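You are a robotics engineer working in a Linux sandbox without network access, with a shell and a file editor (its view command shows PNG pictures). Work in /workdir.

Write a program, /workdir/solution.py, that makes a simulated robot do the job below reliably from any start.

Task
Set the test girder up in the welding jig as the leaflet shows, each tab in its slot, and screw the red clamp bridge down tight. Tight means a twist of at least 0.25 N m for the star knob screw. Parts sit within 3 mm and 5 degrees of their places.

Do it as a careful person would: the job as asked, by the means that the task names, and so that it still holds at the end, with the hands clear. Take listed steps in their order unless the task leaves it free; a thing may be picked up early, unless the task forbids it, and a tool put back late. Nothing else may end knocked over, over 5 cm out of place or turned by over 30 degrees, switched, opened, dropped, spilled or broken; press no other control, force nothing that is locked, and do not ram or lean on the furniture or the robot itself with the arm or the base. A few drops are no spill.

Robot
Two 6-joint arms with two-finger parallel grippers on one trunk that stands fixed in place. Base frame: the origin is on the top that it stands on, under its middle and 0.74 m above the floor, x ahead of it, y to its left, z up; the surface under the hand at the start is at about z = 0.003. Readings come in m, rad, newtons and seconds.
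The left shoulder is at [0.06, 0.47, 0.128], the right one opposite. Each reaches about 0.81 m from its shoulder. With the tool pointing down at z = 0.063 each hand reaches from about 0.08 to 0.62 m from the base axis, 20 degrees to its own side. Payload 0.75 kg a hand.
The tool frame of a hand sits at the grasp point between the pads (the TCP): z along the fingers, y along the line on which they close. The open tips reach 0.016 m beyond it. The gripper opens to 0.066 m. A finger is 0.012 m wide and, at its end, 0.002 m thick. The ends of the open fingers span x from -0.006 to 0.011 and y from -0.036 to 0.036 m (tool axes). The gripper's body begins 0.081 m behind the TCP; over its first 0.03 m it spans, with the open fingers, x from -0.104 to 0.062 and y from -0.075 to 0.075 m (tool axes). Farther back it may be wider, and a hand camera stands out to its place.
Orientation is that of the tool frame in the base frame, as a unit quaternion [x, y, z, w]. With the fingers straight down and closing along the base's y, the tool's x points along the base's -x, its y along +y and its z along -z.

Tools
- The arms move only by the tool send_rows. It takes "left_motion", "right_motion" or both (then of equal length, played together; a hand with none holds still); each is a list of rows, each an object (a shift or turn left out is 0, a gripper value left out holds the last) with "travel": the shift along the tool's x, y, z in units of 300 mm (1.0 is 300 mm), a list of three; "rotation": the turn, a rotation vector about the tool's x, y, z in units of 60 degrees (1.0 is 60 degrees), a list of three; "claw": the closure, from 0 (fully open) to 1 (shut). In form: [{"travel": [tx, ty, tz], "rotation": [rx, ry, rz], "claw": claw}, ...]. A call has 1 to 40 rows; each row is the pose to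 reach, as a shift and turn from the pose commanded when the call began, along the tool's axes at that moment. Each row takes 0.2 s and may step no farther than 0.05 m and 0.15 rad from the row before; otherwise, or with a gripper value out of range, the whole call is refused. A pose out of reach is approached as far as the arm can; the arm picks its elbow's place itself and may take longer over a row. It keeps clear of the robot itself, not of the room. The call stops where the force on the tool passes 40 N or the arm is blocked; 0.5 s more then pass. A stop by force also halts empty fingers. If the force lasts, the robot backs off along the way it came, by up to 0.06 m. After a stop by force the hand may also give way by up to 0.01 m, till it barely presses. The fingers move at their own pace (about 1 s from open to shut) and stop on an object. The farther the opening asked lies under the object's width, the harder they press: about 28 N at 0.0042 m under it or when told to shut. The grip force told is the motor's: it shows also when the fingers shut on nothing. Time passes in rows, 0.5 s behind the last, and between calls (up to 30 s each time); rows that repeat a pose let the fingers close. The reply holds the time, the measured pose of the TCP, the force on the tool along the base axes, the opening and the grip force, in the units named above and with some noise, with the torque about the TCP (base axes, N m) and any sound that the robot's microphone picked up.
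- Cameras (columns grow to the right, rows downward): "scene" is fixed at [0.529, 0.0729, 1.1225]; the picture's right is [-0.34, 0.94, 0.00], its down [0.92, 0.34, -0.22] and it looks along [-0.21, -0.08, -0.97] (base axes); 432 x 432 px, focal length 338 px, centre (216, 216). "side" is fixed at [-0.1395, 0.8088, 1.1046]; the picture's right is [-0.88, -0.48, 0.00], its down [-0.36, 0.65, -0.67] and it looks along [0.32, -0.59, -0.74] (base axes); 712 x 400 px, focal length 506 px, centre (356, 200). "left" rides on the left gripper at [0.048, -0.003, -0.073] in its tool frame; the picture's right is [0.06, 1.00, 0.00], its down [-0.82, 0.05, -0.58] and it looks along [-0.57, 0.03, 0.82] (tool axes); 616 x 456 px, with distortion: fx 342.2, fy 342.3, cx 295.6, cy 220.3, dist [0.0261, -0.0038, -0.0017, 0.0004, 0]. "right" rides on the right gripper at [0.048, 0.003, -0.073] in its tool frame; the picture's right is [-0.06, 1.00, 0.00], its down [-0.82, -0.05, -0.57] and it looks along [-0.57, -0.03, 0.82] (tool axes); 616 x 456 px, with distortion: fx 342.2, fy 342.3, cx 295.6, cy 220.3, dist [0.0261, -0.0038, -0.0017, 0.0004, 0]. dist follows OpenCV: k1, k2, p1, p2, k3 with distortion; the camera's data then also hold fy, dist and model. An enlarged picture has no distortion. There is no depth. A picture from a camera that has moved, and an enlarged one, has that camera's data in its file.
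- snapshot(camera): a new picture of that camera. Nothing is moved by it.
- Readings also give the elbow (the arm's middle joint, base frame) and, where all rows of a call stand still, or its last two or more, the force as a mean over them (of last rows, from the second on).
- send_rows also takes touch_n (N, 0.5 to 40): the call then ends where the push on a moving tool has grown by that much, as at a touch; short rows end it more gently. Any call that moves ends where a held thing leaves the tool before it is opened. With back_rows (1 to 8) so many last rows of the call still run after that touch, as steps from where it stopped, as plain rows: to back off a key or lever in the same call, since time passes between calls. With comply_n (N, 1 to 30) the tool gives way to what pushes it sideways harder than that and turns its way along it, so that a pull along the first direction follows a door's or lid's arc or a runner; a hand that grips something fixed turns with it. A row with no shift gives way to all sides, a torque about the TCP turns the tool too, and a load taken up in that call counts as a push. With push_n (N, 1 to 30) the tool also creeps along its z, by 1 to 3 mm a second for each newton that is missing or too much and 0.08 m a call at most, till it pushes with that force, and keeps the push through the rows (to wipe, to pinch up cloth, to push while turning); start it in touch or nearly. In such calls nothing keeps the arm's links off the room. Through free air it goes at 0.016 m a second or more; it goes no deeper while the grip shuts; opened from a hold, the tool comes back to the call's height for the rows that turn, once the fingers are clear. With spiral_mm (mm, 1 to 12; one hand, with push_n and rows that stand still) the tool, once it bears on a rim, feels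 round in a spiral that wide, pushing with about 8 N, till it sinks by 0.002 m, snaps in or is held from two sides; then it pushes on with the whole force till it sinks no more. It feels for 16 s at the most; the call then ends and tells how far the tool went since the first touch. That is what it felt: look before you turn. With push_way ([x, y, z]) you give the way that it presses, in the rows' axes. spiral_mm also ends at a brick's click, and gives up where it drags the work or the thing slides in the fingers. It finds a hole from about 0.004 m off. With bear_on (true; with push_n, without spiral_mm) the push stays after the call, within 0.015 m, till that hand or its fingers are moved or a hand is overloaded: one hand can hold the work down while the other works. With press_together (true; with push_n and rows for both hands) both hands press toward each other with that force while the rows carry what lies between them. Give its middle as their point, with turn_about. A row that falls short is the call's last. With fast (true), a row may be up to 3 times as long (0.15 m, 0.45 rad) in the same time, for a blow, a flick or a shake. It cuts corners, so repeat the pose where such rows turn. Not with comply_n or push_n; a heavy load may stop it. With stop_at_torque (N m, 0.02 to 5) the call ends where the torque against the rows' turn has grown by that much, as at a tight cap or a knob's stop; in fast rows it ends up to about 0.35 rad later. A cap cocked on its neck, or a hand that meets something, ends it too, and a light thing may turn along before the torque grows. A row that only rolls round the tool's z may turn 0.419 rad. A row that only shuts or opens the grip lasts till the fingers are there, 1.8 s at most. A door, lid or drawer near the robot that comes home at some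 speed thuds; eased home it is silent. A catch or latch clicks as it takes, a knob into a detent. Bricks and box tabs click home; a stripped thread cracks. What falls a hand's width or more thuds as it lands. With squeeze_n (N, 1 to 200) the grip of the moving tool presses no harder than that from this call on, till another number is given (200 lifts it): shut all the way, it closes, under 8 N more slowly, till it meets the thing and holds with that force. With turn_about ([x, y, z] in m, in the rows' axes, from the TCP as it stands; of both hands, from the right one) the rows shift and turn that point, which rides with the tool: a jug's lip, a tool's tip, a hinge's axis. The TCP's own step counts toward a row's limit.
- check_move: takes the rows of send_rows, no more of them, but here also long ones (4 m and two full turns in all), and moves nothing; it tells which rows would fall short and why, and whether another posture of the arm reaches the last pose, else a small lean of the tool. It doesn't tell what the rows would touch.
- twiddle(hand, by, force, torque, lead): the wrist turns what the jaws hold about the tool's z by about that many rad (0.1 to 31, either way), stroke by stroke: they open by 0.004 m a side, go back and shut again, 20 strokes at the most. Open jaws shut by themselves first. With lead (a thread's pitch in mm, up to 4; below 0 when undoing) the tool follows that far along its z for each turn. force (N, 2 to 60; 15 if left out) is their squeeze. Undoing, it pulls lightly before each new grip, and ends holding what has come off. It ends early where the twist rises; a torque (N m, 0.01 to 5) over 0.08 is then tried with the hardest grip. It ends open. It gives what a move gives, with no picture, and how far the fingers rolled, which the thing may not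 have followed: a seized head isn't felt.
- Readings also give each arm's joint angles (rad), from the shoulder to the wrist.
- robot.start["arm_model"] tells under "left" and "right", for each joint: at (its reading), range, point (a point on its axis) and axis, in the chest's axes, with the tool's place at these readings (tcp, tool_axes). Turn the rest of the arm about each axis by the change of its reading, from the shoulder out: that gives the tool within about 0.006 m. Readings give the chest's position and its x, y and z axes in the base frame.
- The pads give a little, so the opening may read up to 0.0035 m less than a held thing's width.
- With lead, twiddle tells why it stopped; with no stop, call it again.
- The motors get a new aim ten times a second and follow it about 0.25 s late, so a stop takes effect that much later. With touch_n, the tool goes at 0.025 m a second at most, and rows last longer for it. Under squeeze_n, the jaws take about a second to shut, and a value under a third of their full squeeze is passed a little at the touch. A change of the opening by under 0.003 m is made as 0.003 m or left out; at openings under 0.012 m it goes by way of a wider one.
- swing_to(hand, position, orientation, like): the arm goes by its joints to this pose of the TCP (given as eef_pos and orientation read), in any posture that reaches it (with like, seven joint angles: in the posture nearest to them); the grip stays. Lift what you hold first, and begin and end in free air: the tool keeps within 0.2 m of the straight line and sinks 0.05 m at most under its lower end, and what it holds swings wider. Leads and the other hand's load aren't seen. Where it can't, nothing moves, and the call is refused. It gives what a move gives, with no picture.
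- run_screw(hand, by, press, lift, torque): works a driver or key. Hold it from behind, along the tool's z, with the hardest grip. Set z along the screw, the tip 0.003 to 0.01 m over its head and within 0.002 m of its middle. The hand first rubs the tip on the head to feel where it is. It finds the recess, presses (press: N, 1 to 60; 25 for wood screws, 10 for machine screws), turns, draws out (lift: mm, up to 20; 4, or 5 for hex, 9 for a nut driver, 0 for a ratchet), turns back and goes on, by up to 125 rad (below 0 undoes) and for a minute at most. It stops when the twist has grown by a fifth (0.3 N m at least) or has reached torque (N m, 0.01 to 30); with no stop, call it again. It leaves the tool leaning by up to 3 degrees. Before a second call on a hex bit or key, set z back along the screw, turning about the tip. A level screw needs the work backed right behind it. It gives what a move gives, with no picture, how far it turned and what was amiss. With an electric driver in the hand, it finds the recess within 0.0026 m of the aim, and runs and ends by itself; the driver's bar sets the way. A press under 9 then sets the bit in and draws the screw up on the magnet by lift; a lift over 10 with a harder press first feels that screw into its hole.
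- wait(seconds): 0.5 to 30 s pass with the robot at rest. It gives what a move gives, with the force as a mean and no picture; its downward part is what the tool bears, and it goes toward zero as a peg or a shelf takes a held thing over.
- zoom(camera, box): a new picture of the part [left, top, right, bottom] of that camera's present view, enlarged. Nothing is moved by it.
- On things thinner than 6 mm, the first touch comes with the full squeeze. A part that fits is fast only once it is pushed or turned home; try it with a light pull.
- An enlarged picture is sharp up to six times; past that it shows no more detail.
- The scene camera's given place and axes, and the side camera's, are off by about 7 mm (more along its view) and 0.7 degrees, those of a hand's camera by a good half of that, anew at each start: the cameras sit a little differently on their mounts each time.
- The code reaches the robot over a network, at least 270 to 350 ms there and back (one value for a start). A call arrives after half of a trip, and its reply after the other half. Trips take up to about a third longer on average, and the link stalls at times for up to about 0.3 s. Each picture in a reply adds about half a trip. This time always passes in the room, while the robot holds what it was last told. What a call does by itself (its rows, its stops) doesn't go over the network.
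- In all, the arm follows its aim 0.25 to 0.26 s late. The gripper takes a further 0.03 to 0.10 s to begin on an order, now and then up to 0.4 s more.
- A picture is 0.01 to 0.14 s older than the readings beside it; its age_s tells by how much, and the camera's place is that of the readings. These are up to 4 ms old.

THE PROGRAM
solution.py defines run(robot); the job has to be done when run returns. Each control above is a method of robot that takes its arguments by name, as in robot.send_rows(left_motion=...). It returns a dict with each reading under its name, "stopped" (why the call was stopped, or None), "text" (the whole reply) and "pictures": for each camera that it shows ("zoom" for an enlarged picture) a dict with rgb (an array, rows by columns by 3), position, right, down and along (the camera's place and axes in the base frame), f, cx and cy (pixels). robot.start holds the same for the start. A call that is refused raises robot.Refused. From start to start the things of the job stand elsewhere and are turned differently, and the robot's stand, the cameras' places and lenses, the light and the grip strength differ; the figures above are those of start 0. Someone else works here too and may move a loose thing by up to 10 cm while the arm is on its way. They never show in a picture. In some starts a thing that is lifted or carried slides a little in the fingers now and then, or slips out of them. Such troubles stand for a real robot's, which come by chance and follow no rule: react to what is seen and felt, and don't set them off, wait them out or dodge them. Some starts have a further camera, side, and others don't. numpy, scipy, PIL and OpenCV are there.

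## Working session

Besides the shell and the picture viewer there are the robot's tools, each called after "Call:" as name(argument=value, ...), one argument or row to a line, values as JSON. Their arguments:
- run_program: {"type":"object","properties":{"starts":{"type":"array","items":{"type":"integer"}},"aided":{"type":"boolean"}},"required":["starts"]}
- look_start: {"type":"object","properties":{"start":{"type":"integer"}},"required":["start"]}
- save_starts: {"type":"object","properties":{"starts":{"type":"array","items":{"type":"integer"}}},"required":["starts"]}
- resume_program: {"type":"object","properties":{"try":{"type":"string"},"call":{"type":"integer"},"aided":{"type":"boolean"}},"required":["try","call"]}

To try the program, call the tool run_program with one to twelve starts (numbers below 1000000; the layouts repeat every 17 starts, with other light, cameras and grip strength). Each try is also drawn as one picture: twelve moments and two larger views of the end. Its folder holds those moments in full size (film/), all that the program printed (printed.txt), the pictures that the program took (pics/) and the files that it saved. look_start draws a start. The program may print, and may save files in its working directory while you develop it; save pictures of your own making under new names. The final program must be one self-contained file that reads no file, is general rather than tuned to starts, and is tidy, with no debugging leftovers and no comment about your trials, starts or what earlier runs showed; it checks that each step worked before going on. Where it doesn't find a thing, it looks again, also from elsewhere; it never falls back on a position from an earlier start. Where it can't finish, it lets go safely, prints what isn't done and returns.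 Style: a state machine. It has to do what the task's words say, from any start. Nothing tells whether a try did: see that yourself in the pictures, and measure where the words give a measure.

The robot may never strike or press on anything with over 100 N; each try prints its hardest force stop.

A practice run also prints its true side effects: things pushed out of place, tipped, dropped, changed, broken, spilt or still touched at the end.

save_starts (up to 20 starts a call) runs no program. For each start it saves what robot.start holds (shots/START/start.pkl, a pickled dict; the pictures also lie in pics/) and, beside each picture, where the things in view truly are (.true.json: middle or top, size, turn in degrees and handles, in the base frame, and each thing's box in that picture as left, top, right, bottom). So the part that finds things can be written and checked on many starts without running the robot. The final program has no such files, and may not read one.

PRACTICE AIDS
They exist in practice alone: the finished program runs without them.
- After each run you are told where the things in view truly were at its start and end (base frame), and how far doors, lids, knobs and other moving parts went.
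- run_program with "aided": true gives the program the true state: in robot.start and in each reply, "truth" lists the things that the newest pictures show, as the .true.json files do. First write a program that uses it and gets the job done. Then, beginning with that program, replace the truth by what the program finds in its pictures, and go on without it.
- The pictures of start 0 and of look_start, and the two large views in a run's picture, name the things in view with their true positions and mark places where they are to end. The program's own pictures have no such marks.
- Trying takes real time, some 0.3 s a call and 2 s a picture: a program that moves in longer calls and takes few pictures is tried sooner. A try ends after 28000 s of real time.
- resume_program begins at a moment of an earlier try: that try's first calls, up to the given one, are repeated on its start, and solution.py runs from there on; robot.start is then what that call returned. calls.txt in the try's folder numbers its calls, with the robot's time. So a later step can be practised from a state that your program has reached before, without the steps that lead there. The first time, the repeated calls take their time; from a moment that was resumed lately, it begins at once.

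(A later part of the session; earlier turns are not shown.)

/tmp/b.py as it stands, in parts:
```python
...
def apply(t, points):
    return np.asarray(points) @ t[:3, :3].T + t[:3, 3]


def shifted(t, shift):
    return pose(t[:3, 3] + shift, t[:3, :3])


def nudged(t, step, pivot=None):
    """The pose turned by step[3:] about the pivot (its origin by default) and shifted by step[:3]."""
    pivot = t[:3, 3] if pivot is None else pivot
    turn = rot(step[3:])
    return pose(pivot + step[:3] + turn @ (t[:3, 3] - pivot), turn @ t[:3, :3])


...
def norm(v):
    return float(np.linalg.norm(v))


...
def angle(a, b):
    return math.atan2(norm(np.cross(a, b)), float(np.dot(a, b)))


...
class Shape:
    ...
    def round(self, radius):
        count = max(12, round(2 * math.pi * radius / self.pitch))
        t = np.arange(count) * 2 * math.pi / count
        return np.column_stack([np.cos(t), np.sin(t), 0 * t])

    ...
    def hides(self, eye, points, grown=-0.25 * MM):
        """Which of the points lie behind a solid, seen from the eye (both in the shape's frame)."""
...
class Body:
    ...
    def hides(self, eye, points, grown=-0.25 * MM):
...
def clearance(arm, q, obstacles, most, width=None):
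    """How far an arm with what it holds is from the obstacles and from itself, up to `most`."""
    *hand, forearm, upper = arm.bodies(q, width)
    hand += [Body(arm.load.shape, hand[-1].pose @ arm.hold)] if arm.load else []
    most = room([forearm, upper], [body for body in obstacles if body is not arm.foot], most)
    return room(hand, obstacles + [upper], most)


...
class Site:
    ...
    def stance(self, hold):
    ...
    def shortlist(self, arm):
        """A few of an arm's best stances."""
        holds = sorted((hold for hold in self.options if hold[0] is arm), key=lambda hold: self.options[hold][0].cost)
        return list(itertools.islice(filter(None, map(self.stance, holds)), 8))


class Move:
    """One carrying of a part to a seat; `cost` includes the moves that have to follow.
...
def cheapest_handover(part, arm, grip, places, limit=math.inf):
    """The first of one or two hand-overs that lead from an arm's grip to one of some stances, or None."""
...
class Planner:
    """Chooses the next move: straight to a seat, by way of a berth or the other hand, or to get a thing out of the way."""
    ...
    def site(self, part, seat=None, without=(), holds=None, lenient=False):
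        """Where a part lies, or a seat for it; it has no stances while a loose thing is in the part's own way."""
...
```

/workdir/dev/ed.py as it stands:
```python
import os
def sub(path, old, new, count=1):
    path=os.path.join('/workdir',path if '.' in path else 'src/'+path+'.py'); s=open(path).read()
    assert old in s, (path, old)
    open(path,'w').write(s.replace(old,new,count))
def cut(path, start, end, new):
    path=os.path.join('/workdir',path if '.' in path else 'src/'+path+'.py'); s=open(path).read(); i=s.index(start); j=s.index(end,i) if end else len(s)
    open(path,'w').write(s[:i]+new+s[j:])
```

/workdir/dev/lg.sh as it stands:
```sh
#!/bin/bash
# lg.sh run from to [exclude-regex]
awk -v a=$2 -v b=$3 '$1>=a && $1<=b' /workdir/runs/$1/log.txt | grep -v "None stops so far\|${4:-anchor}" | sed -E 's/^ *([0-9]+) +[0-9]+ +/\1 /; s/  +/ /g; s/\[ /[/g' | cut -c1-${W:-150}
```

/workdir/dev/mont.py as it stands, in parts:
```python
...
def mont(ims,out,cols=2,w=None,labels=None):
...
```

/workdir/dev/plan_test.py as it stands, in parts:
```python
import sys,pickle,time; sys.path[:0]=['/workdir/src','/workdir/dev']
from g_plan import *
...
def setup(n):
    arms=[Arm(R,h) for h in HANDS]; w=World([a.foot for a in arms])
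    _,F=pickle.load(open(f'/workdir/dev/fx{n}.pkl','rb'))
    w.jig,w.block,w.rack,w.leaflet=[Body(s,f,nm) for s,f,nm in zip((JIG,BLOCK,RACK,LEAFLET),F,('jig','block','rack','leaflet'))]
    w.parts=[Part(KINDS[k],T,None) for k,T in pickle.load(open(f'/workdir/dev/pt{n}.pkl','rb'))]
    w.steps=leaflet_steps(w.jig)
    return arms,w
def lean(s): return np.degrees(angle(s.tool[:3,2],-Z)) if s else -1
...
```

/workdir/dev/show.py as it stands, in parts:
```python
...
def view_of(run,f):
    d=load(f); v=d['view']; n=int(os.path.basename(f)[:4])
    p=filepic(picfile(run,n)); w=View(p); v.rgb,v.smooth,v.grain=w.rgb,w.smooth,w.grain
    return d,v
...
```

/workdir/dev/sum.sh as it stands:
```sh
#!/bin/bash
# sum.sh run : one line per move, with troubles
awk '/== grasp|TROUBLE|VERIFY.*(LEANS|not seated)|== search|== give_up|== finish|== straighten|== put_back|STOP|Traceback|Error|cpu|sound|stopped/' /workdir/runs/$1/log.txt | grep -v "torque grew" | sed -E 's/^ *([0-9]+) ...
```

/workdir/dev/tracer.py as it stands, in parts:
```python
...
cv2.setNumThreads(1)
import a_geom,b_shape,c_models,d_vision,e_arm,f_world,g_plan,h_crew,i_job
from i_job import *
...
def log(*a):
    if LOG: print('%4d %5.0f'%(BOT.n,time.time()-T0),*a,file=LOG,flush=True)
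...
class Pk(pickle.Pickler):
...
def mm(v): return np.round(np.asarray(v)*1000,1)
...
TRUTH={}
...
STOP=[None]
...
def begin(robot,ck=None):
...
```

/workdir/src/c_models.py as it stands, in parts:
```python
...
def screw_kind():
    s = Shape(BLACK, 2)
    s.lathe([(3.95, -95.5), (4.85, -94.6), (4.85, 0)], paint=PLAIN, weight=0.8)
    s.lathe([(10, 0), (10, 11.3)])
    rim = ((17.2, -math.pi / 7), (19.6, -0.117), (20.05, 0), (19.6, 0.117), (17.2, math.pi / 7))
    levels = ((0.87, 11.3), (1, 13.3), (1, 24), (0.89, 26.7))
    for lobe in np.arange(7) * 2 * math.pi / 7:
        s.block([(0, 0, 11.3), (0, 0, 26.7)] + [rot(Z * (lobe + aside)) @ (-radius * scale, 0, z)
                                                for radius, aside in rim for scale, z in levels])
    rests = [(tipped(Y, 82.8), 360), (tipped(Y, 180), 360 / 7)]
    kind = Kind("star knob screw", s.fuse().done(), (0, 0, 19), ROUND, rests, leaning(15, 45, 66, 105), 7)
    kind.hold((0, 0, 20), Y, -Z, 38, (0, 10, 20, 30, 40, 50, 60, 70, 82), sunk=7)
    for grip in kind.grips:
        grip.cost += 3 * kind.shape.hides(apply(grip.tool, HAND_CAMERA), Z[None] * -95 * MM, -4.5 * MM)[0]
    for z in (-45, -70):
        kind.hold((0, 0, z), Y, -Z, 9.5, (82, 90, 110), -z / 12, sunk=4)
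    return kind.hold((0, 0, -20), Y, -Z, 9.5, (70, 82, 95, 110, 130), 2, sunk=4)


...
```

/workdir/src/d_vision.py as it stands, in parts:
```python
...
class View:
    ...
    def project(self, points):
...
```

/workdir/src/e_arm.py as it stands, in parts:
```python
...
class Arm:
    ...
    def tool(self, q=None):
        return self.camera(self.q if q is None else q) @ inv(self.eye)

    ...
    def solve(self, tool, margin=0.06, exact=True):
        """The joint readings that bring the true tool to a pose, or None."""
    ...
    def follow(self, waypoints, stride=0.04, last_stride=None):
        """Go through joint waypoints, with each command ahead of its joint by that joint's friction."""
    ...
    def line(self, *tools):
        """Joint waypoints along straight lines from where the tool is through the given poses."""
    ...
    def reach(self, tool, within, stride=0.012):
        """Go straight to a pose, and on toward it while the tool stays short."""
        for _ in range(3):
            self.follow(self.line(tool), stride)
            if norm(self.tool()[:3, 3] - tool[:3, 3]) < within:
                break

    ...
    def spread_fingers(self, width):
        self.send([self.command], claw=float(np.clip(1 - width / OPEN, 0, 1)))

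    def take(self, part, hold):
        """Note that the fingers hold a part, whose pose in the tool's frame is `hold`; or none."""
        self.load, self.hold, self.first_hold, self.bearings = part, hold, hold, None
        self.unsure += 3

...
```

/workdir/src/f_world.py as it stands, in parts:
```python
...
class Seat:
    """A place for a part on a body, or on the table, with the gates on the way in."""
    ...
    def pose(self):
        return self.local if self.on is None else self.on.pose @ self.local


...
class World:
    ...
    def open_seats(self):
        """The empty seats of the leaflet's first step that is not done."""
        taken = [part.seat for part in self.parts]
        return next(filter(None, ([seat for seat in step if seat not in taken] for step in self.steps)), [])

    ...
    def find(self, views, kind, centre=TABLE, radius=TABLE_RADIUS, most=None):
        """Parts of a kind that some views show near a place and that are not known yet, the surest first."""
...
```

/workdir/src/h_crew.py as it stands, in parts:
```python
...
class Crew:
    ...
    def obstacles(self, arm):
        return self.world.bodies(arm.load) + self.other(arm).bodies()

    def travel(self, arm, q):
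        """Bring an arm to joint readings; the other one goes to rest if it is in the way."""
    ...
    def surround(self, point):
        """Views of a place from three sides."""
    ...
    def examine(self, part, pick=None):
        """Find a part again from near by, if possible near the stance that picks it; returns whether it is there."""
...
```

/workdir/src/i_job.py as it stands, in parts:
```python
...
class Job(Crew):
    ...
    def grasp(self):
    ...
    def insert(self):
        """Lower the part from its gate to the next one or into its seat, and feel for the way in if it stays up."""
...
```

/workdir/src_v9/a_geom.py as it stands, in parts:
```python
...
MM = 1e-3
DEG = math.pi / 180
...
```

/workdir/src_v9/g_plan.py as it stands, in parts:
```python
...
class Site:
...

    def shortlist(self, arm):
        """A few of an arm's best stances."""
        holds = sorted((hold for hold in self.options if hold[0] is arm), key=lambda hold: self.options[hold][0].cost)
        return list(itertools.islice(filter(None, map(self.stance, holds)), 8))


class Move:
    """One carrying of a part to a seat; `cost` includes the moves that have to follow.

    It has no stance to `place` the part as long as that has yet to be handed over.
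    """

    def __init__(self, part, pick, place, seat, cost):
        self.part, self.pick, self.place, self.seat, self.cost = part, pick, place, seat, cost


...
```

```bash
cd /workdir; cat > /tmp/e3.py <<'E'
import sys; sys.path.insert(0,'/workdir/dev')
from ed import *
sub('c_models','''        grip.cost += 3 * kind.shape.hides(apply(grip.tool, HAND_CAMERA), Z[None] * -95 * MM, -4.5 * MM)[0]
''','''        tip_hidden = angle(apply(grip.tool, HAND_CAMERA) + Z * 95 * MM, Z) < 11 * DEG
        grip.cost += 3 * tip_hidden
''')
E
python /tmp/e3.py; cat dev/plan_test.py; python dev/plan_test.py 21 2>&1 | cut -c1-150
```

```text
import sys,pickle,time; sys.path[:0]=['/workdir/src','/workdir/dev']
from g_plan import *
np.set_printoptions(precision=2,suppress=True,linewidth=170)
class R: start=pickle.load(open('/workdir/shots/3/start.pkl','rb'))
KINDS={k.name:k for k in NEEDED}
def setup(n):
    arms=[Arm(R,h) for h in HANDS]; w=World([a.foot for a in arms])
    _,F=pickle.load(open(f'/workdir/dev/fx{n}.pkl','rb'))
    w.jig,w.block,w.rack,w.leaflet=[Body(s,f,nm) for s,f,nm in zip((JIG,BLOCK,RACK,LEAFLET),F,('jig','block','rack','leaflet'))]
    w.parts=[Part(KINDS[k],T,None) for k,T in pickle.load(open(f'/workdir/dev/pt{n}.pkl','rb'))]
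    w.steps=leaflet_steps(w.jig)
    return arms,w
def lean(s): return np.degrees(angle(s.tool[:3,2],-Z)) if s else -1
if __name__=='__main__':
  for n in map(int,sys.argv[1:]):
    arms,w=setup(n); P=Planner(w,arms); out=[]; T0=time.time()
    for it in range(40):
        seats=w.open_seats()
        if not seats: break
        if not [p for p in w.parts if p.kind is seats[0].kind and not p.seat]:
            p=Part(seats[0].kind,seats[0].pose,None); p.seat=seats[0]; w.parts.append(p); continue
        t=time.time(); m=P.next_move(seats)
        if not m:
            p=[p for p in w.parts if p.kind is seats[0].kind and not p.seat][0]
            out.append('NOPLAN:%s@%s(%ds)'%(p.name[:6],(p.spot*1000).round(),time.time()-t)); p.pose=seats[0].pose; p.seat=seats[0]; continue
        final=m.seat in seats
        out.append('%s%s:%s%.1f[%d,%d|%d,%d]%s'%(m.part.name.split()[-1][:4],'' if final else '>'+(m.seat.on.name if m.seat.on else 'table'),m.pick.arm.hand[0].upper(),m.cost,lean(m.pick),lean(m.place),(m.pick.opening-m.pick.grip.width)*500,(m.place.opening-m.pick.grip.width)*500 if m.place else -1,'(%ds)'%(time.time()-t) if time.time()-t>4 else ''))
        m.part.pose=m.seat.pose; m.part.seat=m.seat if final else None
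    print(n,'L%d'%(n%17),round(time.time()-T0),' '.join(out),flush=True)
21 L4 129 disc:R0.2[0,0|9,9] disc:R0.2[1,0|9,9] disc:R0.3[9,10|9,9] disc:R0.3[11,10|9,9] disc:R0.5[10,10|9,9] disc:R9.0[34,-1|9,-1](11s) stud:R0.1[0,0
```

```bash
cd /workdir; python dev/plan_test.py 21 2>&1 | cut -c150-700
```

```text
0|9,9] flan:L1.6[29,29|5,5] web:L1.5[40,40|9,9] stif:R20.1[49,-1|9,-1] NOPLAN:stiffe@[402. 217.  40.](66s) NOPLAN:stiffe@[402. 262.  40.](29s) NOPLAN:stiffe@[401. 307.  40.](12s) plat:L0.7[20,20|5,5] plat:R2.3[49,50|5,5] flan:L1.5[40,40|5,5] brid:R3.1[30,29|9,9] scre:R1.9[28,59|9,9] scre:R2.4[24,59|9,9]
```

```bash
cd /workdir; for r in 027_start22 027_start24 027_start30 027_start70 028_start106 017_start64 015_start41; do echo "$r: $(grep -E "DROP|RESULT|held thing left| find [23] " runs/$r/log.txt | grep -v "TROUBLE\|disc\|stud\|screw\|bridge" | sed -E 's/^ *([0-9]+) +[0-9]+ +/\1 /; s/  +/ /g; s/\[ /[/g; s/ERR.*//; s/call send.*/slip/' | cut -c1-60 | tr '\n' ';')"; done
```

```text
027_start22: 66 DROP end plate from [382.5 208.7 104.1];136 RESULT end plate ok calls 68;148 DROP stiffener from [455.9 419.5 67. ];174 RESULT stiffener FAILED calls 24;241 DROP bottom flange from [239.7 325.8 75.4];286 RESULT bottom flange ok calls 43;299 DROP web from [388.3 394.9 78.2];307 RESULT web ok calls 6;
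027_start24: 66 DROP web from [380.9 392.7 69.5];84 RESULT web ok calls 16;97 DROP stiffener from [406.1 325.5 103.3];139 RESULT stiffener FAILED calls 40;245 DROP end plate from [413. 271.2 108.9];273 RESULT end plate FAILED calls 26;
027_start30: 139 DROP end plate from [412.5 215.4 101.9];196 RESULT end plate ok calls 55;209 slip;a_geom.Trouble: the right arm stopped: stopped in row 5 (rig;225 DROP top flange from [323.8 394.6 38.9];233 RESULT top flange ok calls 6;
027_start70: 65 DROP stiffener from [377.6 278.2 105.4];78 RESULT stiffener FAILED calls 11;91 DROP web from [343.8 257.2 97. ];260 RESULT web ok calls 167;272 DROP end plate from [455.2 276.5 65.6];313 RESULT end plate ok calls 39;388 DROP stiffener from [455.3 411.1 67.4];431 RESULT stiffener FAILED calls 41;
028_start106: 792 find 3 stiffener 14.4s;823 find 2 stiffener 4.4s;864 find 2 stiffener 8.1s 0.36[748. -426. 40.] t87 ;
017_start64: 139 slip;231 slip;441 slip;
015_start41: 294 slip;
```

```bash
cd /workdir; dev/sum.sh 028_start106 | tail -12; W=140 dev/lg.sh 028_start106 735 786 "anchor\|follow\|sync\|track" | tail -32
```

```text
819 cpu 56 s
823 == search 
860 cpu 73 s
864 cpu 9 s
864 == search 
865 == search 
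866 == search 
867 == search 
868 == search 
869 == search 
870 == search 
870 STOP
735 == grasp left stiffener [393. 299. 40.] -> rack [159. -45. 10.] lean 0/0 cost 0.2
737 claw left 23.0 -> 22.6 moved [-0.1 -0.1 0.2] [0.1 0.1 -0. ]°
743 advance left 4 short 0.5 miss [-0.9 -1.4 0.5] [0.1 -0.3 -0.1]° w22.6 F [2. -1. 4.]
744 claw left 0.0 -> 4.0 moved [-0.5 0.5 -1.9] [0.1 0.4 0. ]°
745 == carry 
746 HOLD [-0.2 -0.3 -0.6] [-0.2 -0.1 0. ]°
749 claw right 66.0 -> 66.0 moved [-0.4 0.1 -1.1] [-0.2 -0.2 0.5]°
751 GAUGE toes [1.7 -0.1 36.7] turn [-0.4 0.3 -0.5] hold [-1.4 0.6 0.2] [0.1 -0.7 0.7]°
751 == line_up 
756 GAUGE toes [0.3 1.4 19.7] turn [0.5 0.2 -0. ] hold [1.2 -0.5 0.5] [0.2 0.5 0.1]°
760 GAUGE toes [-0.2 0.6 19.3] turn [0.1 0.1 -0.1] hold [0.1 -0.1 0.3] [-0.1 -0. 0.1]°
760 == insert 
762 advance left 2 short 12.1 miss [1.2 0.1 12.1] [-0.1 -0.1 0. ]° w4.0 F [2. -2. 17.]
764 GAUGE toes [0.4 -0.3 12.2] turn [-0.2 0.8 0.3] hold [0. -0.6 -0.3] [0.8 -0.1 -0.4]°
767 GAUGE toes [0.8 0.6 21.1] turn [0.2 0.1 0.3] hold [-0.1 0.9 -0.3] [-0.8 0.1 0.1]°
767 == line_up 
770 GAUGE toes [-0. -0.8 19.6] turn [-0.2 0.1 -0.3] hold [-0.4 -0.4 0.7] [0.1 -0.1 0.2]°
770 == insert 
772 advance left 2 short 11.9 miss [0.5 0.7 11.9] [-0.3 -0.3 0.2]° w4.0 F [-1. -1. 15.]
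773 call send_rows {'push_n': 7, 'push_way': [-0.0, -0.01, 1.0], 'spiral_mm': 2.5} stopped in row 3 (left hand): it sank and bears again, or
776 GAUGE toes [-0.4 4.7 0.6] turn [1.2 -0.6 0.8] hold [2. 0.1 -1.4] [-0.1 1.7 -0.5]°
776 == release 
778 claw left 23.0 -> 22.9 moved [-0. -0.1 0.3] [0.1 -0.1 -0. ]°
779 == verify 
783 claw left 66.0 -> 66.0 moved [0.3 0.4 0. ] [-0.1 0.1 0.2]°
784 VERIFY stiffener not seated [-0.7 3.6 1.1] [5.6 -7.2 1. ]°
784 == choose 
784 == inspect right stiffener [322. 142. 40.] -> jig [16. -28. 6.] lean 46/40 cost 1.2
```

```bash
cd /workdir; cat > /tmp/t.py <<'E'
import sys; sys.path.insert(0,'/workdir/dev')
from plan_test import *
arms,w=setup(21); P=Planner(w,arms)
for step in w.steps[:4]:
    for seat in step:
        c=[p for p in w.parts if p.kind is seat.kind and not p.seat]
        p=c[0]; p.pose=seat.pose; p.seat=seat
def d(s): return '%s g%d l%d c%.1f'%(s.arm.hand[0],s.grip and STIFFENER.grips.index(s.grip),lean(s),s.cost)
parts=[p for p in w.parts if p.kind is STIFFENER]
start=P.site(parts[2])
allpicks=sorted(filter(None,map(start.stance,start.options)),key=lambda s:s.cost)
print(len(STIFFENER.grips),[d(s) for s in allpicks])
for seat in w.open_seats():
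    end=P.site(parts[2],seat); places=sorted(filter(None,map(end.stance,end.options)),key=lambda s:s.cost)
    print('seat',[d(s) for s in places])
    for pick in allpicks:
        h=cheapest_handover(parts[2],pick.arm,pick.grip,places)
        if h: print('  ',d(pick),'%.1f'%h.cost,STIFFENER.grips.index(h.grip),h.place and d(h.place))
E
python /tmp/t.py | cut -c1-900
```

```text
108 ['l g4 l0 c0.1', 'l g13 l0 c0.1', 'l g5 l10 c0.1', 'l g14 l10 c0.1', 'l g3 l10 c0.1', 'l g12 l10 c0.1', 'l g31 l0 c0.1', 'l g40 l0 c0.1', 'l g49 l0 c0.1', 'l g22 l0 c0.1', 'l g32 l10 c0.1', 'l g41 l10 c0.1', 'l g23 l10 c0.1', 'l g50 l10 c0.1', 'l g30 l10 c0.2', 'l g39 l10 c0.2', 'l g21 l10 c0.2', 'l g48 l10 c0.2', 'l g6 l20 c0.2', 'l g15 l20 c0.2', 'l g11 l20 c0.2', 'l g2 l20 c0.2', 'l g24 l20 c0.2', 'l g51 l20 c0.2', 'l g33 l20 c0.2', 'l g42 l20 c0.2', 'l g38 l20 c0.3', 'l g29 l20 c0.3', 'l g47 l20 c0.3', 'l g20 l20 c0.3', 'l g7 l29 c0.3', 'l g16 l29 c0.3', 'l g52 l29 c0.3', 'l g25 l29 c0.3', 'l g59 l0 c0.3', 'l g70 l0 c0.3', 'l g34 l29 c0.3', 'l g43 l29 c0.3', 'l g60 l10 c0.4', 'l g71 l10 c0.4', 'l g58 l10 c0.4', 'l g69 l10 c0.4', 'l g61 l20 c0.4', 'l g72 l20 c0.4', 'l g57 l20 c0.5', 'l g68 l20 c0.5', 'l g8 l40 c0.5', 'l g17 l40 c0.5', 'l g62 l29 c0.6', 'l g73 l29 c0.6', 'l g26 l40
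seat ['r g14 l10 c0.2', 'r g5 l10 c0.2', 'r g4 l0 c0.2', 'r g13 l0 c0.2', 'r g6 l20 c0.2', 'r g15 l20 c0.2', 'r g32 l10 c0.2', 'r g41 l10 c0.2', 'r g23 l10 c0.2', 'r g50 l10 c0.2', 'r g31 l0 c0.2', 'r g40 l0 c0.2', 'r g33 l20 c0.3', 'r g42 l20 c0.3', 'r g51 l20 c0.3', 'r g24 l20 c0.3', 'r g3 l10 c0.3', 'r g12 l10 c0.3', 'r g7 l29 c0.3', 'r g16 l29 c0.3', 'r g30 l10 c0.3', 'r g39 l10 c0.3', 'r g22 l0 c0.3', 'r g49 l0 c0.3', 'r g21 l10 c0.4', 'r g48 l10 c0.4', 'r g34 l29 c0.4', 'r g43 l29 c0.4', 'r g25 l29 c0.4', 'r g52 l29 c0.4', 'r g11 l20 c0.4', 'r g2 l20 c0.4', 'r g20 l20 c0.4', 'r g47 l20 c0.4', 'r g29 l20 c0.4', 'r g38 l20 c0.4', 'r g8 l40 c0.5', 'r g17 l40 c0.5', 'r g26 l40 c0.5', 'r g53 l40 c0.5', 'r g35 l40 c0.5', 'r g44 l40 c0.5', 'r g1 l29 c0.9', 'r g10 l29 c0.9', 'r g19 l29 c0.9', 'r g46 l29 c0.9', 'r g28 l29 c0.9', 'r g37 l29 c0.9', 'r g85 l50 c1.5', 'r g0 l40 c1.5', 'r g9 l40
   l g6 l20 c0.2 9.5 85 r g85 l50 c1.5
   l g15 l20 c0.2 9.5 85 r g85 l50 c1.5
   l g24 l20 c0.2 9.8 85 r g85 l50 c1.5
   l g51 l20 c0.2 9.8 85 r g85 l50 c1.5
   l g33 l20 c0.2 9.4 85 r g85 l50 c1.5
   l g42 l20 c0.2 9.4 85 r g85 l50 c1.5
   l g47 l20 c0.3 9.4 85 r g85 l50 c1.5
   l g20 l20 c0.3 9.4 85 r g85 l50 c1.5
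   l g7 l29 c0.3 9.2 85 r g85 l50 c1.5
   l g16 l29 c0.3 9.2 85 r g85 l50 c1.5
   l g52 l29 c0.3 9.4 85 r g85 l50 c1.5
   l g25 l29 c0.3 9.4 85 r g85 l50 c1.5
   l g34 l29 c0.3 9.2 85 r g85 l50 c1.5
   l g43 l29 c0.3 9.2 85 r g85 l50 c1.5
   l g8 l40 c0.5 9.0 85 r g85 l50 c1.5
   l g17 l40 c0.5 9.0 85 r g85 l50 c1.5
   l g26 l40 c0.6 9.0 85 r g85 l50 c1.5
   l g53 l40 c0.6 9.0 85 r g85 l50 c1.5
   l g35 l40 c0.6 8.9 35 r g35 l40 c0.5
   l g44 l40 c0.6 8.9 35 r g35 l40 c0.5
   l g1 l29 c0.8 9.2 85 r g85 l50 c1.5
   l g10 l29 c0.8 9.2 85 r g85 l50 c1.5
   l g28 l29 c0.8 9.4 85 r g85 l50 c1.5
   l g37 l29 c0.8 9.4 85 r g85 l50 c1.5
   l g19 l29 c0.8 9.2 85 r g85 l50 c1.5
   l g46 l29 c0.8 9.2 85 r g85 l50 c1.5
   l g0 l40 c1.6 9.0 85 r g85 l50 c1.5
   l g9 l40 c1.6 9.0 85 r g85 l50 c1.5
   l g27 l40 c1.6 9.0 85 r g85 l50 c1.5
   l g36 l40 c1.6 9.0 85 r g85 l50 c1.5
   l g18 l40 c1.7 8.9 35 r g35 l40 c0.5
   l g45 l40 c1.7 8.9 35 r g35 l40 c0.5
   l g84 l50 c3.5 7.1 35 r g35 l40 c0.5
seat ['r g5 l10 c0.2', 'r g14 l10 c0.2', 'r g4 l0 c0.2', 'r g13 l0 c0.2', 'r g6 l20 c0.2', 'r g15 l20 c0.2', 'r g41 l10 c0.2', 'r g32 l10 c0.2', 'r g23 l10 c0.3', 'r g50 l10 c0.3', 'r g31 l0 c0.3', 'r g40 l0 c0.3', 'r g33 l20 c0.3', 'r g42 l20 c0.3', 'r g24 l20 c0.3', 'r g51 l20 c0.3', 'r g3 l10 c0.3', 'r g12 l10 c0.3', 'r g7 l29 c0.3', 'r g16 l29 c0.3', 'r g21 l10 c0.4', 'r g48 l10 c0.4', 'r g22 l0 c0.4', 'r g49 l0 c0.4', 'r g2 l20 c0.4', 'r g11 l20 c0.4', 'r g34 l29 c0.4', 'r g43 l29 c0.4', 'r g25 l29 c0.4', 'r g52 l29 c0.4', 'r g39 l10 c0.4', 'r g30 l10 c0.4', 'r g20 l20 c0.4', 'r g47 l20 c0.4', 'r g29 l20 c0.4', 'r g38 l20 c0.4', 'r g8 l40 c0.5', 'r g17 l40 c0.5', 'r g26 l40 c0.5', 'r g53 l40 c0.5', 'r g35 l40 c0.5', 'r g44 l40 c0.5', 'r g1 l29 c0.9', 'r g10 l29 c0.9', 'r g19 l29 c0.9', 'r g46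 l29 c0.9', 'r g37 l29 c0.9', 'r g28 l29 c0.9', 'r g0 l40 c1.5', 'r g9 l40 c1.5', 'r g85 l50
   l g6 l20 c0.2 9.5 85 r g85 l50 c1.5
   l g15 l20 c0.2 9.5 85 r g85 l50 c1.5
   l g24 l20 c0.2 9.8 85 r g85 l50 c1.5
   l g51 l20 c0.2 9.8 85 r g85 l50 c1.5
   l g33 l20 c0.2 9.4 85 r g85 l50 c1.5
   l g42 l20 c0.2 9.4 85 r g85 l50 c1.5
   l g47 l20 c0.3 9.4 85 r g85 l50 c1.5
   l g20 l20 c0.3 9.4 85 r g85 l50 c1.5
   l g7 l29 c0.3 9.2 85 r g85 l50 c1.5
   l g16 l29 c0.3 9.2 85 r g85 l50 c1.5
   l g52 l29 c0.3 9.4 85 r g85 l50 c1.5
   l g25 l29 c0.3 9.4 85 r g85 l50 c1.5
   l g34 l29 c0.3 9.2 85 r g85 l50 c1.5
   l g43 l29 c0.3 9.2 85 r g85 l50 c1.5
   l g8 l40 c0.5 9.0 85 r g85 l50 c1.5
   l g17 l40 c0.5 9.0 85 r g85 l50 c1.5
   l g26 l40 c0.6 9.0 85 r g85 l50 c1.5
   l g53 l40 c0.6 9.0 85 r g85 l50 c1.5
   l g35 l40 c0.6 8.9 35 r g35 l40 c0.5
   l g44 l40 c0.6 8.9 35 r g35 l40 c0.5
   l g1 l29 c0.8 9.2 85 r g85 l50 c1.5
   l g10 l29 c0.8 9.2 85 r g85 l50 c1.5
   l g28 l29 c0.8 9.4 85 r g85 l50 c1.5
   l g37 l29 c0.8 9.4 85 r g85 l50 c1.5
   l g19 l29 c0.8 9.2 85 r g85 l50 c1.5
   l g46 l29 c0.8 9.2 85 r g85 l50 c1.5
   l g0 l40 c1.6 9.0 85 r g85 l50 c1.5
   l g9 l40 c1.6 9.0 85 r g85 l50 c1.5
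   l g27 l40 c1.6 9.0 85 r g85 l50 c1.5
   l g36 l40 c1.6 9.0 85 r g85 l50 c1.5
   l g18 l40 c1.7 8.9 35 r g35 l40 c0.5
   l g45 l40 c1.7 8.9 35 r g35 l40 c0.5
   l g84 l50 c3.5 7.1 35 r g35 l40 c0.5
seat ['r g22 l0 c0.3', 'r g49 l0 c0.3', 'r g4 l0 c0.3', 'r g13 l0 c0.3', 'r g30 l10 c0.4', 'r g39 l10 c0.4', 'r g31 l0 c0.4', 'r g40 l0 c0.4', 'r g3 l10 c0.4', 'r g12 l10 c0.4', 'r g21 l10 c0.5', 'r g48 l10 c0.5', 'r g14 l10 c0.5', 'r g5 l10 c0.5', 'r g23 l10 c0.5', 'r g50 l10 c0.5', 'r g32 l10 c0.6', 'r g41 l10 c0.6']
seat ['r g22 l0 c0.4', 'r g49 l0 c0.4', 'r g30 l10 c0.4', 'r g39 l10 c0.4', 'r g4 l0 c0.4', 'r g13 l0 c0.4', 'r g31 l0 c0.5', 'r g40 l0 c0.5', 'r g3 l10 c0.6', 'r g12 l10 c0.6', 'r g21 l10 c0.7', 'r g48 l10 c0.7', 'r g23 l10 c0.8', 'r g50 l10 c0.8', 'r g5 l10 c0.8', 'r g14 l10 c0.8', 'r g32 l10 c0.9', 'r g41 l10 c0.9']
```

```bash
cd /workdir; cat > /tmp/e3.py <<'E'
import sys; sys.path.insert(0,'/workdir/dev')
from ed import *
cut('g_plan','    def shortlist(self, arm):','class Move','''    def shortlist(self, arm):
        """A few of an arm's best stances, with grips that differ in their width or their lean."""
        best = {}
        for hold in sorted(self.options, key=lambda hold: self.options[hold][0].cost):
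            sort = hold[1].width, round(hold[1].tool[2, 2], 2), self.body.shape.paint and hold[1].tool[2, 0] > 0
            if hold[0] is arm and len(best) < 9 and sort not in best and self.stance(hold):
                best[sort] = self.stance(hold)
        return list(best.values())


''')
sub('g_plan',", self.body.shape.paint and hold[1].tool[2, 0] > 0","")
E
python /tmp/e3.py; python dev/plan_test.py 21 2>&1 | cut -c1-700
```

```text
21 L4 61 disc:R0.2[0,0|9,9] disc:R0.2[1,0|9,9] disc:R0.3[9,10|9,9] disc:R0.3[11,10|9,9] disc:R0.5[10,10|9,9] disc:R9.0[34,-1|9,-1](10s) stud:R0.1[0,0|9,9] flan:L1.6[29,29|5,5] web:L1.5[40,40|9,9] stif:L9.7[29,-1|9,-1] stif:L9.5[29,-1|9,-1] stif:R0.5[0,0|9,9](25s) stif:L9.4[29,-1|9,-1] stif:R0.6[0,0|9,9](12s) stif:L9.4[29,-1|9,-1] plat:L0.7[20,20|5,5] plat:R2.3[49,50|5,5] flan:L1.5[40,40|5,5] brid:R3.1[30,29|9,9] scre:R1.9[28,59|9,9] scre:R2.4[24,59|9,9]
```

```bash
cd /workdir; for r in 027_start22 027_start24 027_start30 027_start70; do echo "$r: $(grep -E "DROP| find " runs/$r/log.txt | awk '$1>60' | grep -v "disc\|stud\|screw\|bridge" | sed -E 's/^ *([0-9]+) +[0-9]+ +/\1 /; s/  +/ /g; s/\[ /[/g; s/ERR.*//; s/ find//; s/ [0-9.]+s//; s/\.([] ])/\1/g; s/stiffener/st/; s/end plate/ep/' | cut -c1-34 | tr '\n' ';' | cut -c1-900)"; done
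```

```text
027_start22: 66 DROP ep from [382.5 208.7 104.1;72 ep;74 ep 0.68[433 237 6] t81 ;148 DROP st from [455.9 419.5 67 ];154 st;156 st;158 st;160 st;162 st 0.44[282 -122 30] t90 ;241 DROP bottom flange from [239.7;247 bottom flange 0.92[240 326 22];299 DROP web from [388.3 394.9 78.;305 web 0.82[390 395 39] t0 ;
027_start24: 66 DROP web from [380.9 392.7 69.5;72 web;74 web;76 web;78 web;80 web;82 web 0.51[382 392 40] t0 ;97 DROP st from [406.1 325.5 103.3;103 st;105 st;106 st;108 st;110 st;112 st 0.46[397 396 66] t3 ;114 st;114 st;116 st;116 st;127 st;129 st;131 st;133 st;135 st 0.70[543 -152 61] t1 ;245 DROP ep from [413 271.2 108.9];251 ep;253 ep;256 ep;258 ep;260 ep;262 ep;264 ep;266 ep 0.42[519 208 31] t82 ;271 ep 0.58[548 213 58] t9 ;273 ep 0.47[524 214 33] t87 ;
027_start30: 139 DROP ep from [412.5 215.4 101.;145 ep 0.42[357 -53 32] t8 ;148 ep;148 ep;150 ep;150 ep;160 ep 0.81[412 215 36] t0 ;225 DROP top flange from [323.8 39;231 top flange 0.95[326 395 19] t0;
027_start70: 65 DROP st from [377.6 278.2 105.4;71 st 0.60[365 329 11] t72 ;91 DROP web from [343.8 257.2 97 ];97 web;99 web 0.64[377 277 29] t94 ;161 web 0.82[274 -216 27] t89 ;272 DROP ep from [455.2 276.5 65.6;278 ep 0.77[455 277 25] t1 ;388 DROP st from [455.3 411.1 67.4;394 st 0.60[336 235 34] t88 ;396 st;396 st 0.44[353 301 47] t6 ;403 st;403 st;405 st;405 st;416 st;419 st;421 st;423 st;425 st;427 st;429 st 0.61[731 -359 28] t90 ;
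```

```bash
cd /workdir; cat > dev/dropview.py <<'E'
"""dropview.py run:call:x,y,z ... : crops of find views round a point"""
from show import *
ims=[];names=[]
for item in sys.argv[1:]:
    run,calls,c=item.split(':'); c=np.array(eval(c))*MM
    for n in calls.split(','):
        d,v=view_of(run,sorted(glob.glob(f'/workdir/runs/{run}/fit/{int(n):04d}_*.pkl'))[0])
        g=(np.clip(v.rgb/255,0,1)**0.7*255)[:,:,::-1].astype(np.uint8); p=v.project(c); h=min(225,0.1*v.focal[0]/norm(c-v.eye)); p=np.clip(p,h,(v.width-h,v.height-h))
        ims.append(cv2.resize(g[int(p[1]-h):int(p[1]+h),int(p[0]-h):int(p[0]+h)],(330,330),interpolation=cv2.INTER_CUBIC)); names.append(run[-2:]+':'+n)
mont(ims,'/tmp/s.png',5,None,names)
E
python dev/dropview.py 027_start22:154,156,158:456,419,20 027_start24:103,105,106:406,325,20 027_start24:251,253,256:413,271,20 027_start70:394,396,403:455,411,20 028_start106:788,790,792:322,142,30
```

```text
(no output)
```

View /tmp/s.png

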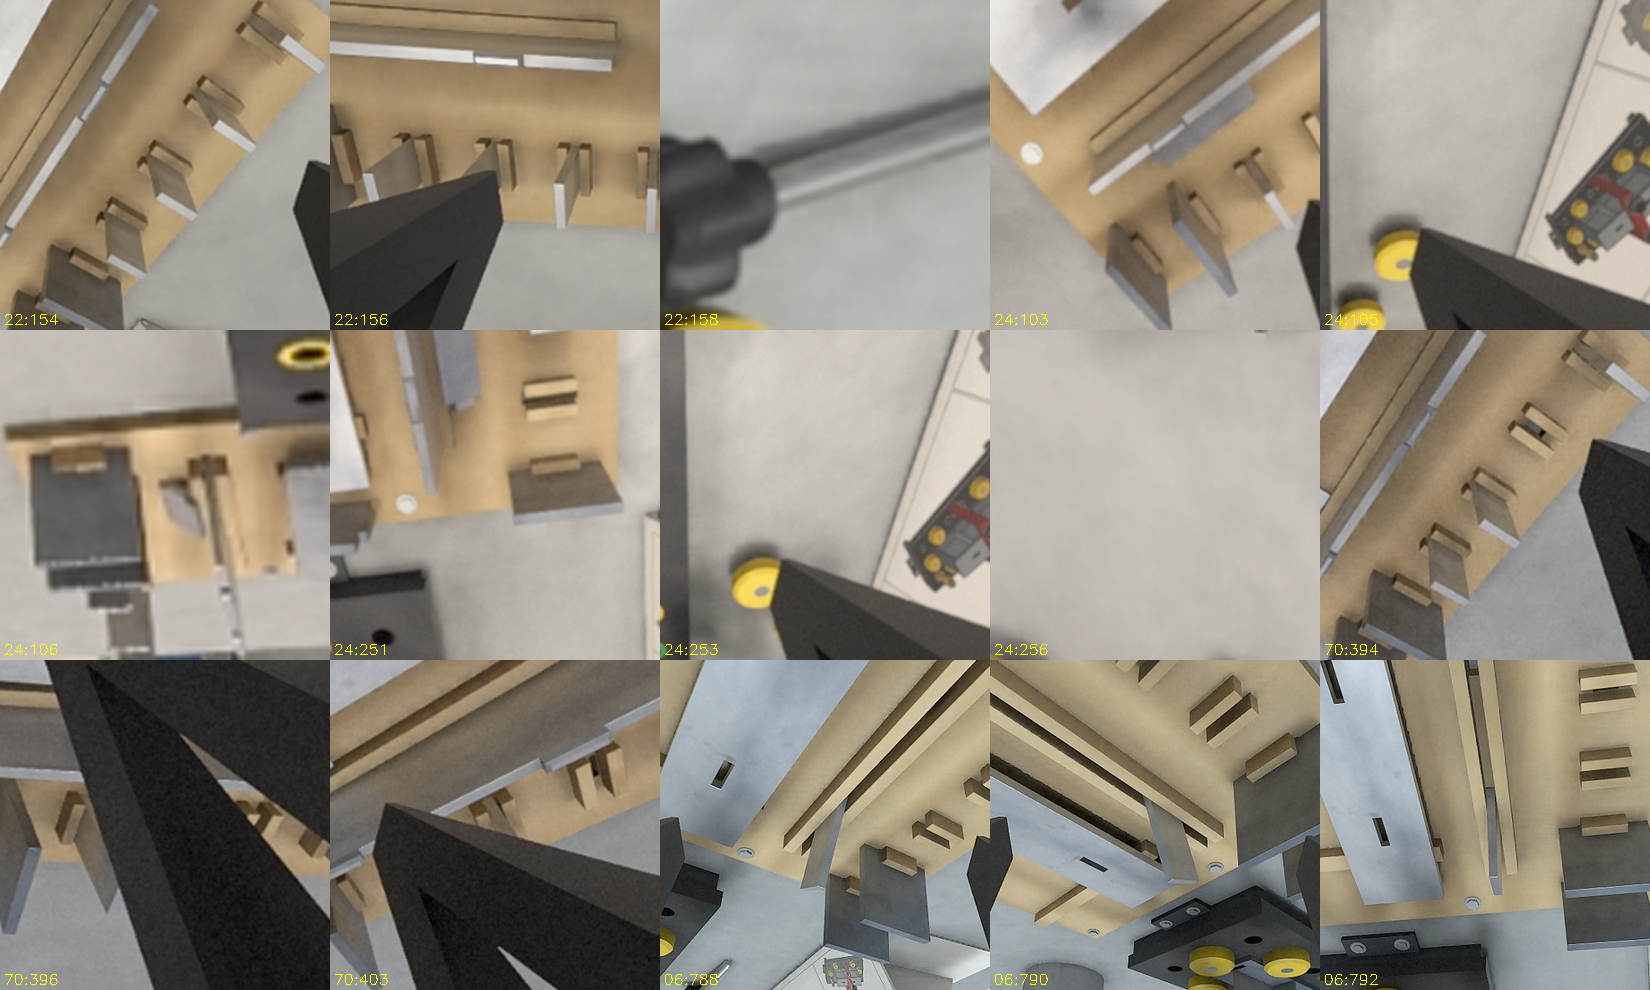

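```bash
cd /workdir; cat > dev/exp6.py <<'E'
"""Collects ring views of plates that were let fall."""
import tracer,traceback,time,os,pickle
from tracer import *
def trial(job,part,rng,k):
    w=job.world; P=job.planner; kind=part.kind
    site=P.site(part); picks=sorted([s for a in job.arms for s in site.shortlist(a)],key=lambda s:s.cost)
    if not picks: log('NO PICK',kind.name); return
    pick=picks[rng.integers(min(3,len(picks)))]; arm=pick.arm
    job.move=Move(part,pick,pick,Seat(kind,None,part.pose),0)
    if k==0 or kind is not STIFFENER: job.examine(part,pick)
    pick=P.site(part).stance((arm,pick.grip)) or pick; job.move.pick=job.move.place=pick
    share=rng.random()<0.35; full=pick.rise
    if not share: pick.rise=rng.uniform(22,60)*MM
    job.grasp()
    if share:
        to=(w.jig.place-part.place)*(1,1,0)*rng.uniform(0.15,1)+Z*0.03
        q=arm.solve(shifted(arm.tool(),to))
        if q is not None: job.travel(arm,q)
    else: arm.follow(arm.line(nudged(arm.tool(),np.r_[rng.normal(size=2)*2*MM,0,rng.normal(size=3)*2*DEG])))
    log('DROP',kind.name,'from',mm(part.spot))
    arm.spread_fingers(arm.width+12*MM); arm.take(None,None); w.parts.remove(part)
    arm.reach(arm.tool()@pose(-Z*50*MM),10*MM)
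    look(job,part,k)
def look(job,part,k):
    w=job.world; views=job.surround(part.spot)
    Pk(open('drop%d.pkl'%k,'wb')).dump(dict(world=w,views=views,kind=part.kind,centre=part.spot,truth=list(tracer.TRUTH.get('now',[])),pairs=tracer.TRUTH.get('pairs'),arms=job.arms))
    w.parts+=w.find(views,part.kind,part.spot,0.13,1)
def run(robot,limit):
    job,first=tracer.begin(robot); tracer.STOP[0]=lambda job,name: name=='choose'
    n=int(os.getcwd().split('start')[-1]); rng=np.random.default_rng(n)
    job.run(first); tracer.STOP[0]=None
    order=[p for kinds in((BOTTOM_FLANGE,),(WEB,),(STIFFENER,END_PLATE),(TOP_FLANGE,)) for p in rng.permutation([p for p in job.world.parts if p.kind in kinds])]
    order=order[2:8]+order[:2]+order[8:] if n%2 else order[2:5]+order[1:2]+order[5:]+order[:1]
    for k,part in enumerate(order):
        if time.time()-tracer.T0>limit: break
        try: trial(job,part,rng,k)
        except Exception:
            log(traceback.format_exc()); print(traceback.format_exc()[-150:])
            try:
                job.robot.wait(seconds=1)
                for a in job.arms:
                    if a.load: a.spread_fingers(a.width+12*MM); w=job.world; w.parts.remove(a.load); a.take(None,None); a.reach(a.tool()@pose(-Z*50*MM),10*MM); look(job,part,k)
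                    elif clearance(a,a.q,job.obstacles(a),15*MM)<15*MM: a.spread_fingers(a.width+10*MM); a.reach(a.tool()@pose(-Z*60*MM),10*MM)
            except Exception: log(traceback.format_exc())
E
cat > solution.py <<'E'
import sys; sys.path.insert(0,'/workdir/dev'); import exp6
def run(robot): exp6.run(robot, 1350)
E
python -c "
import sys; sys.path.insert(0,'/workdir/dev'); import exp6"
```

```text
(no output)
```

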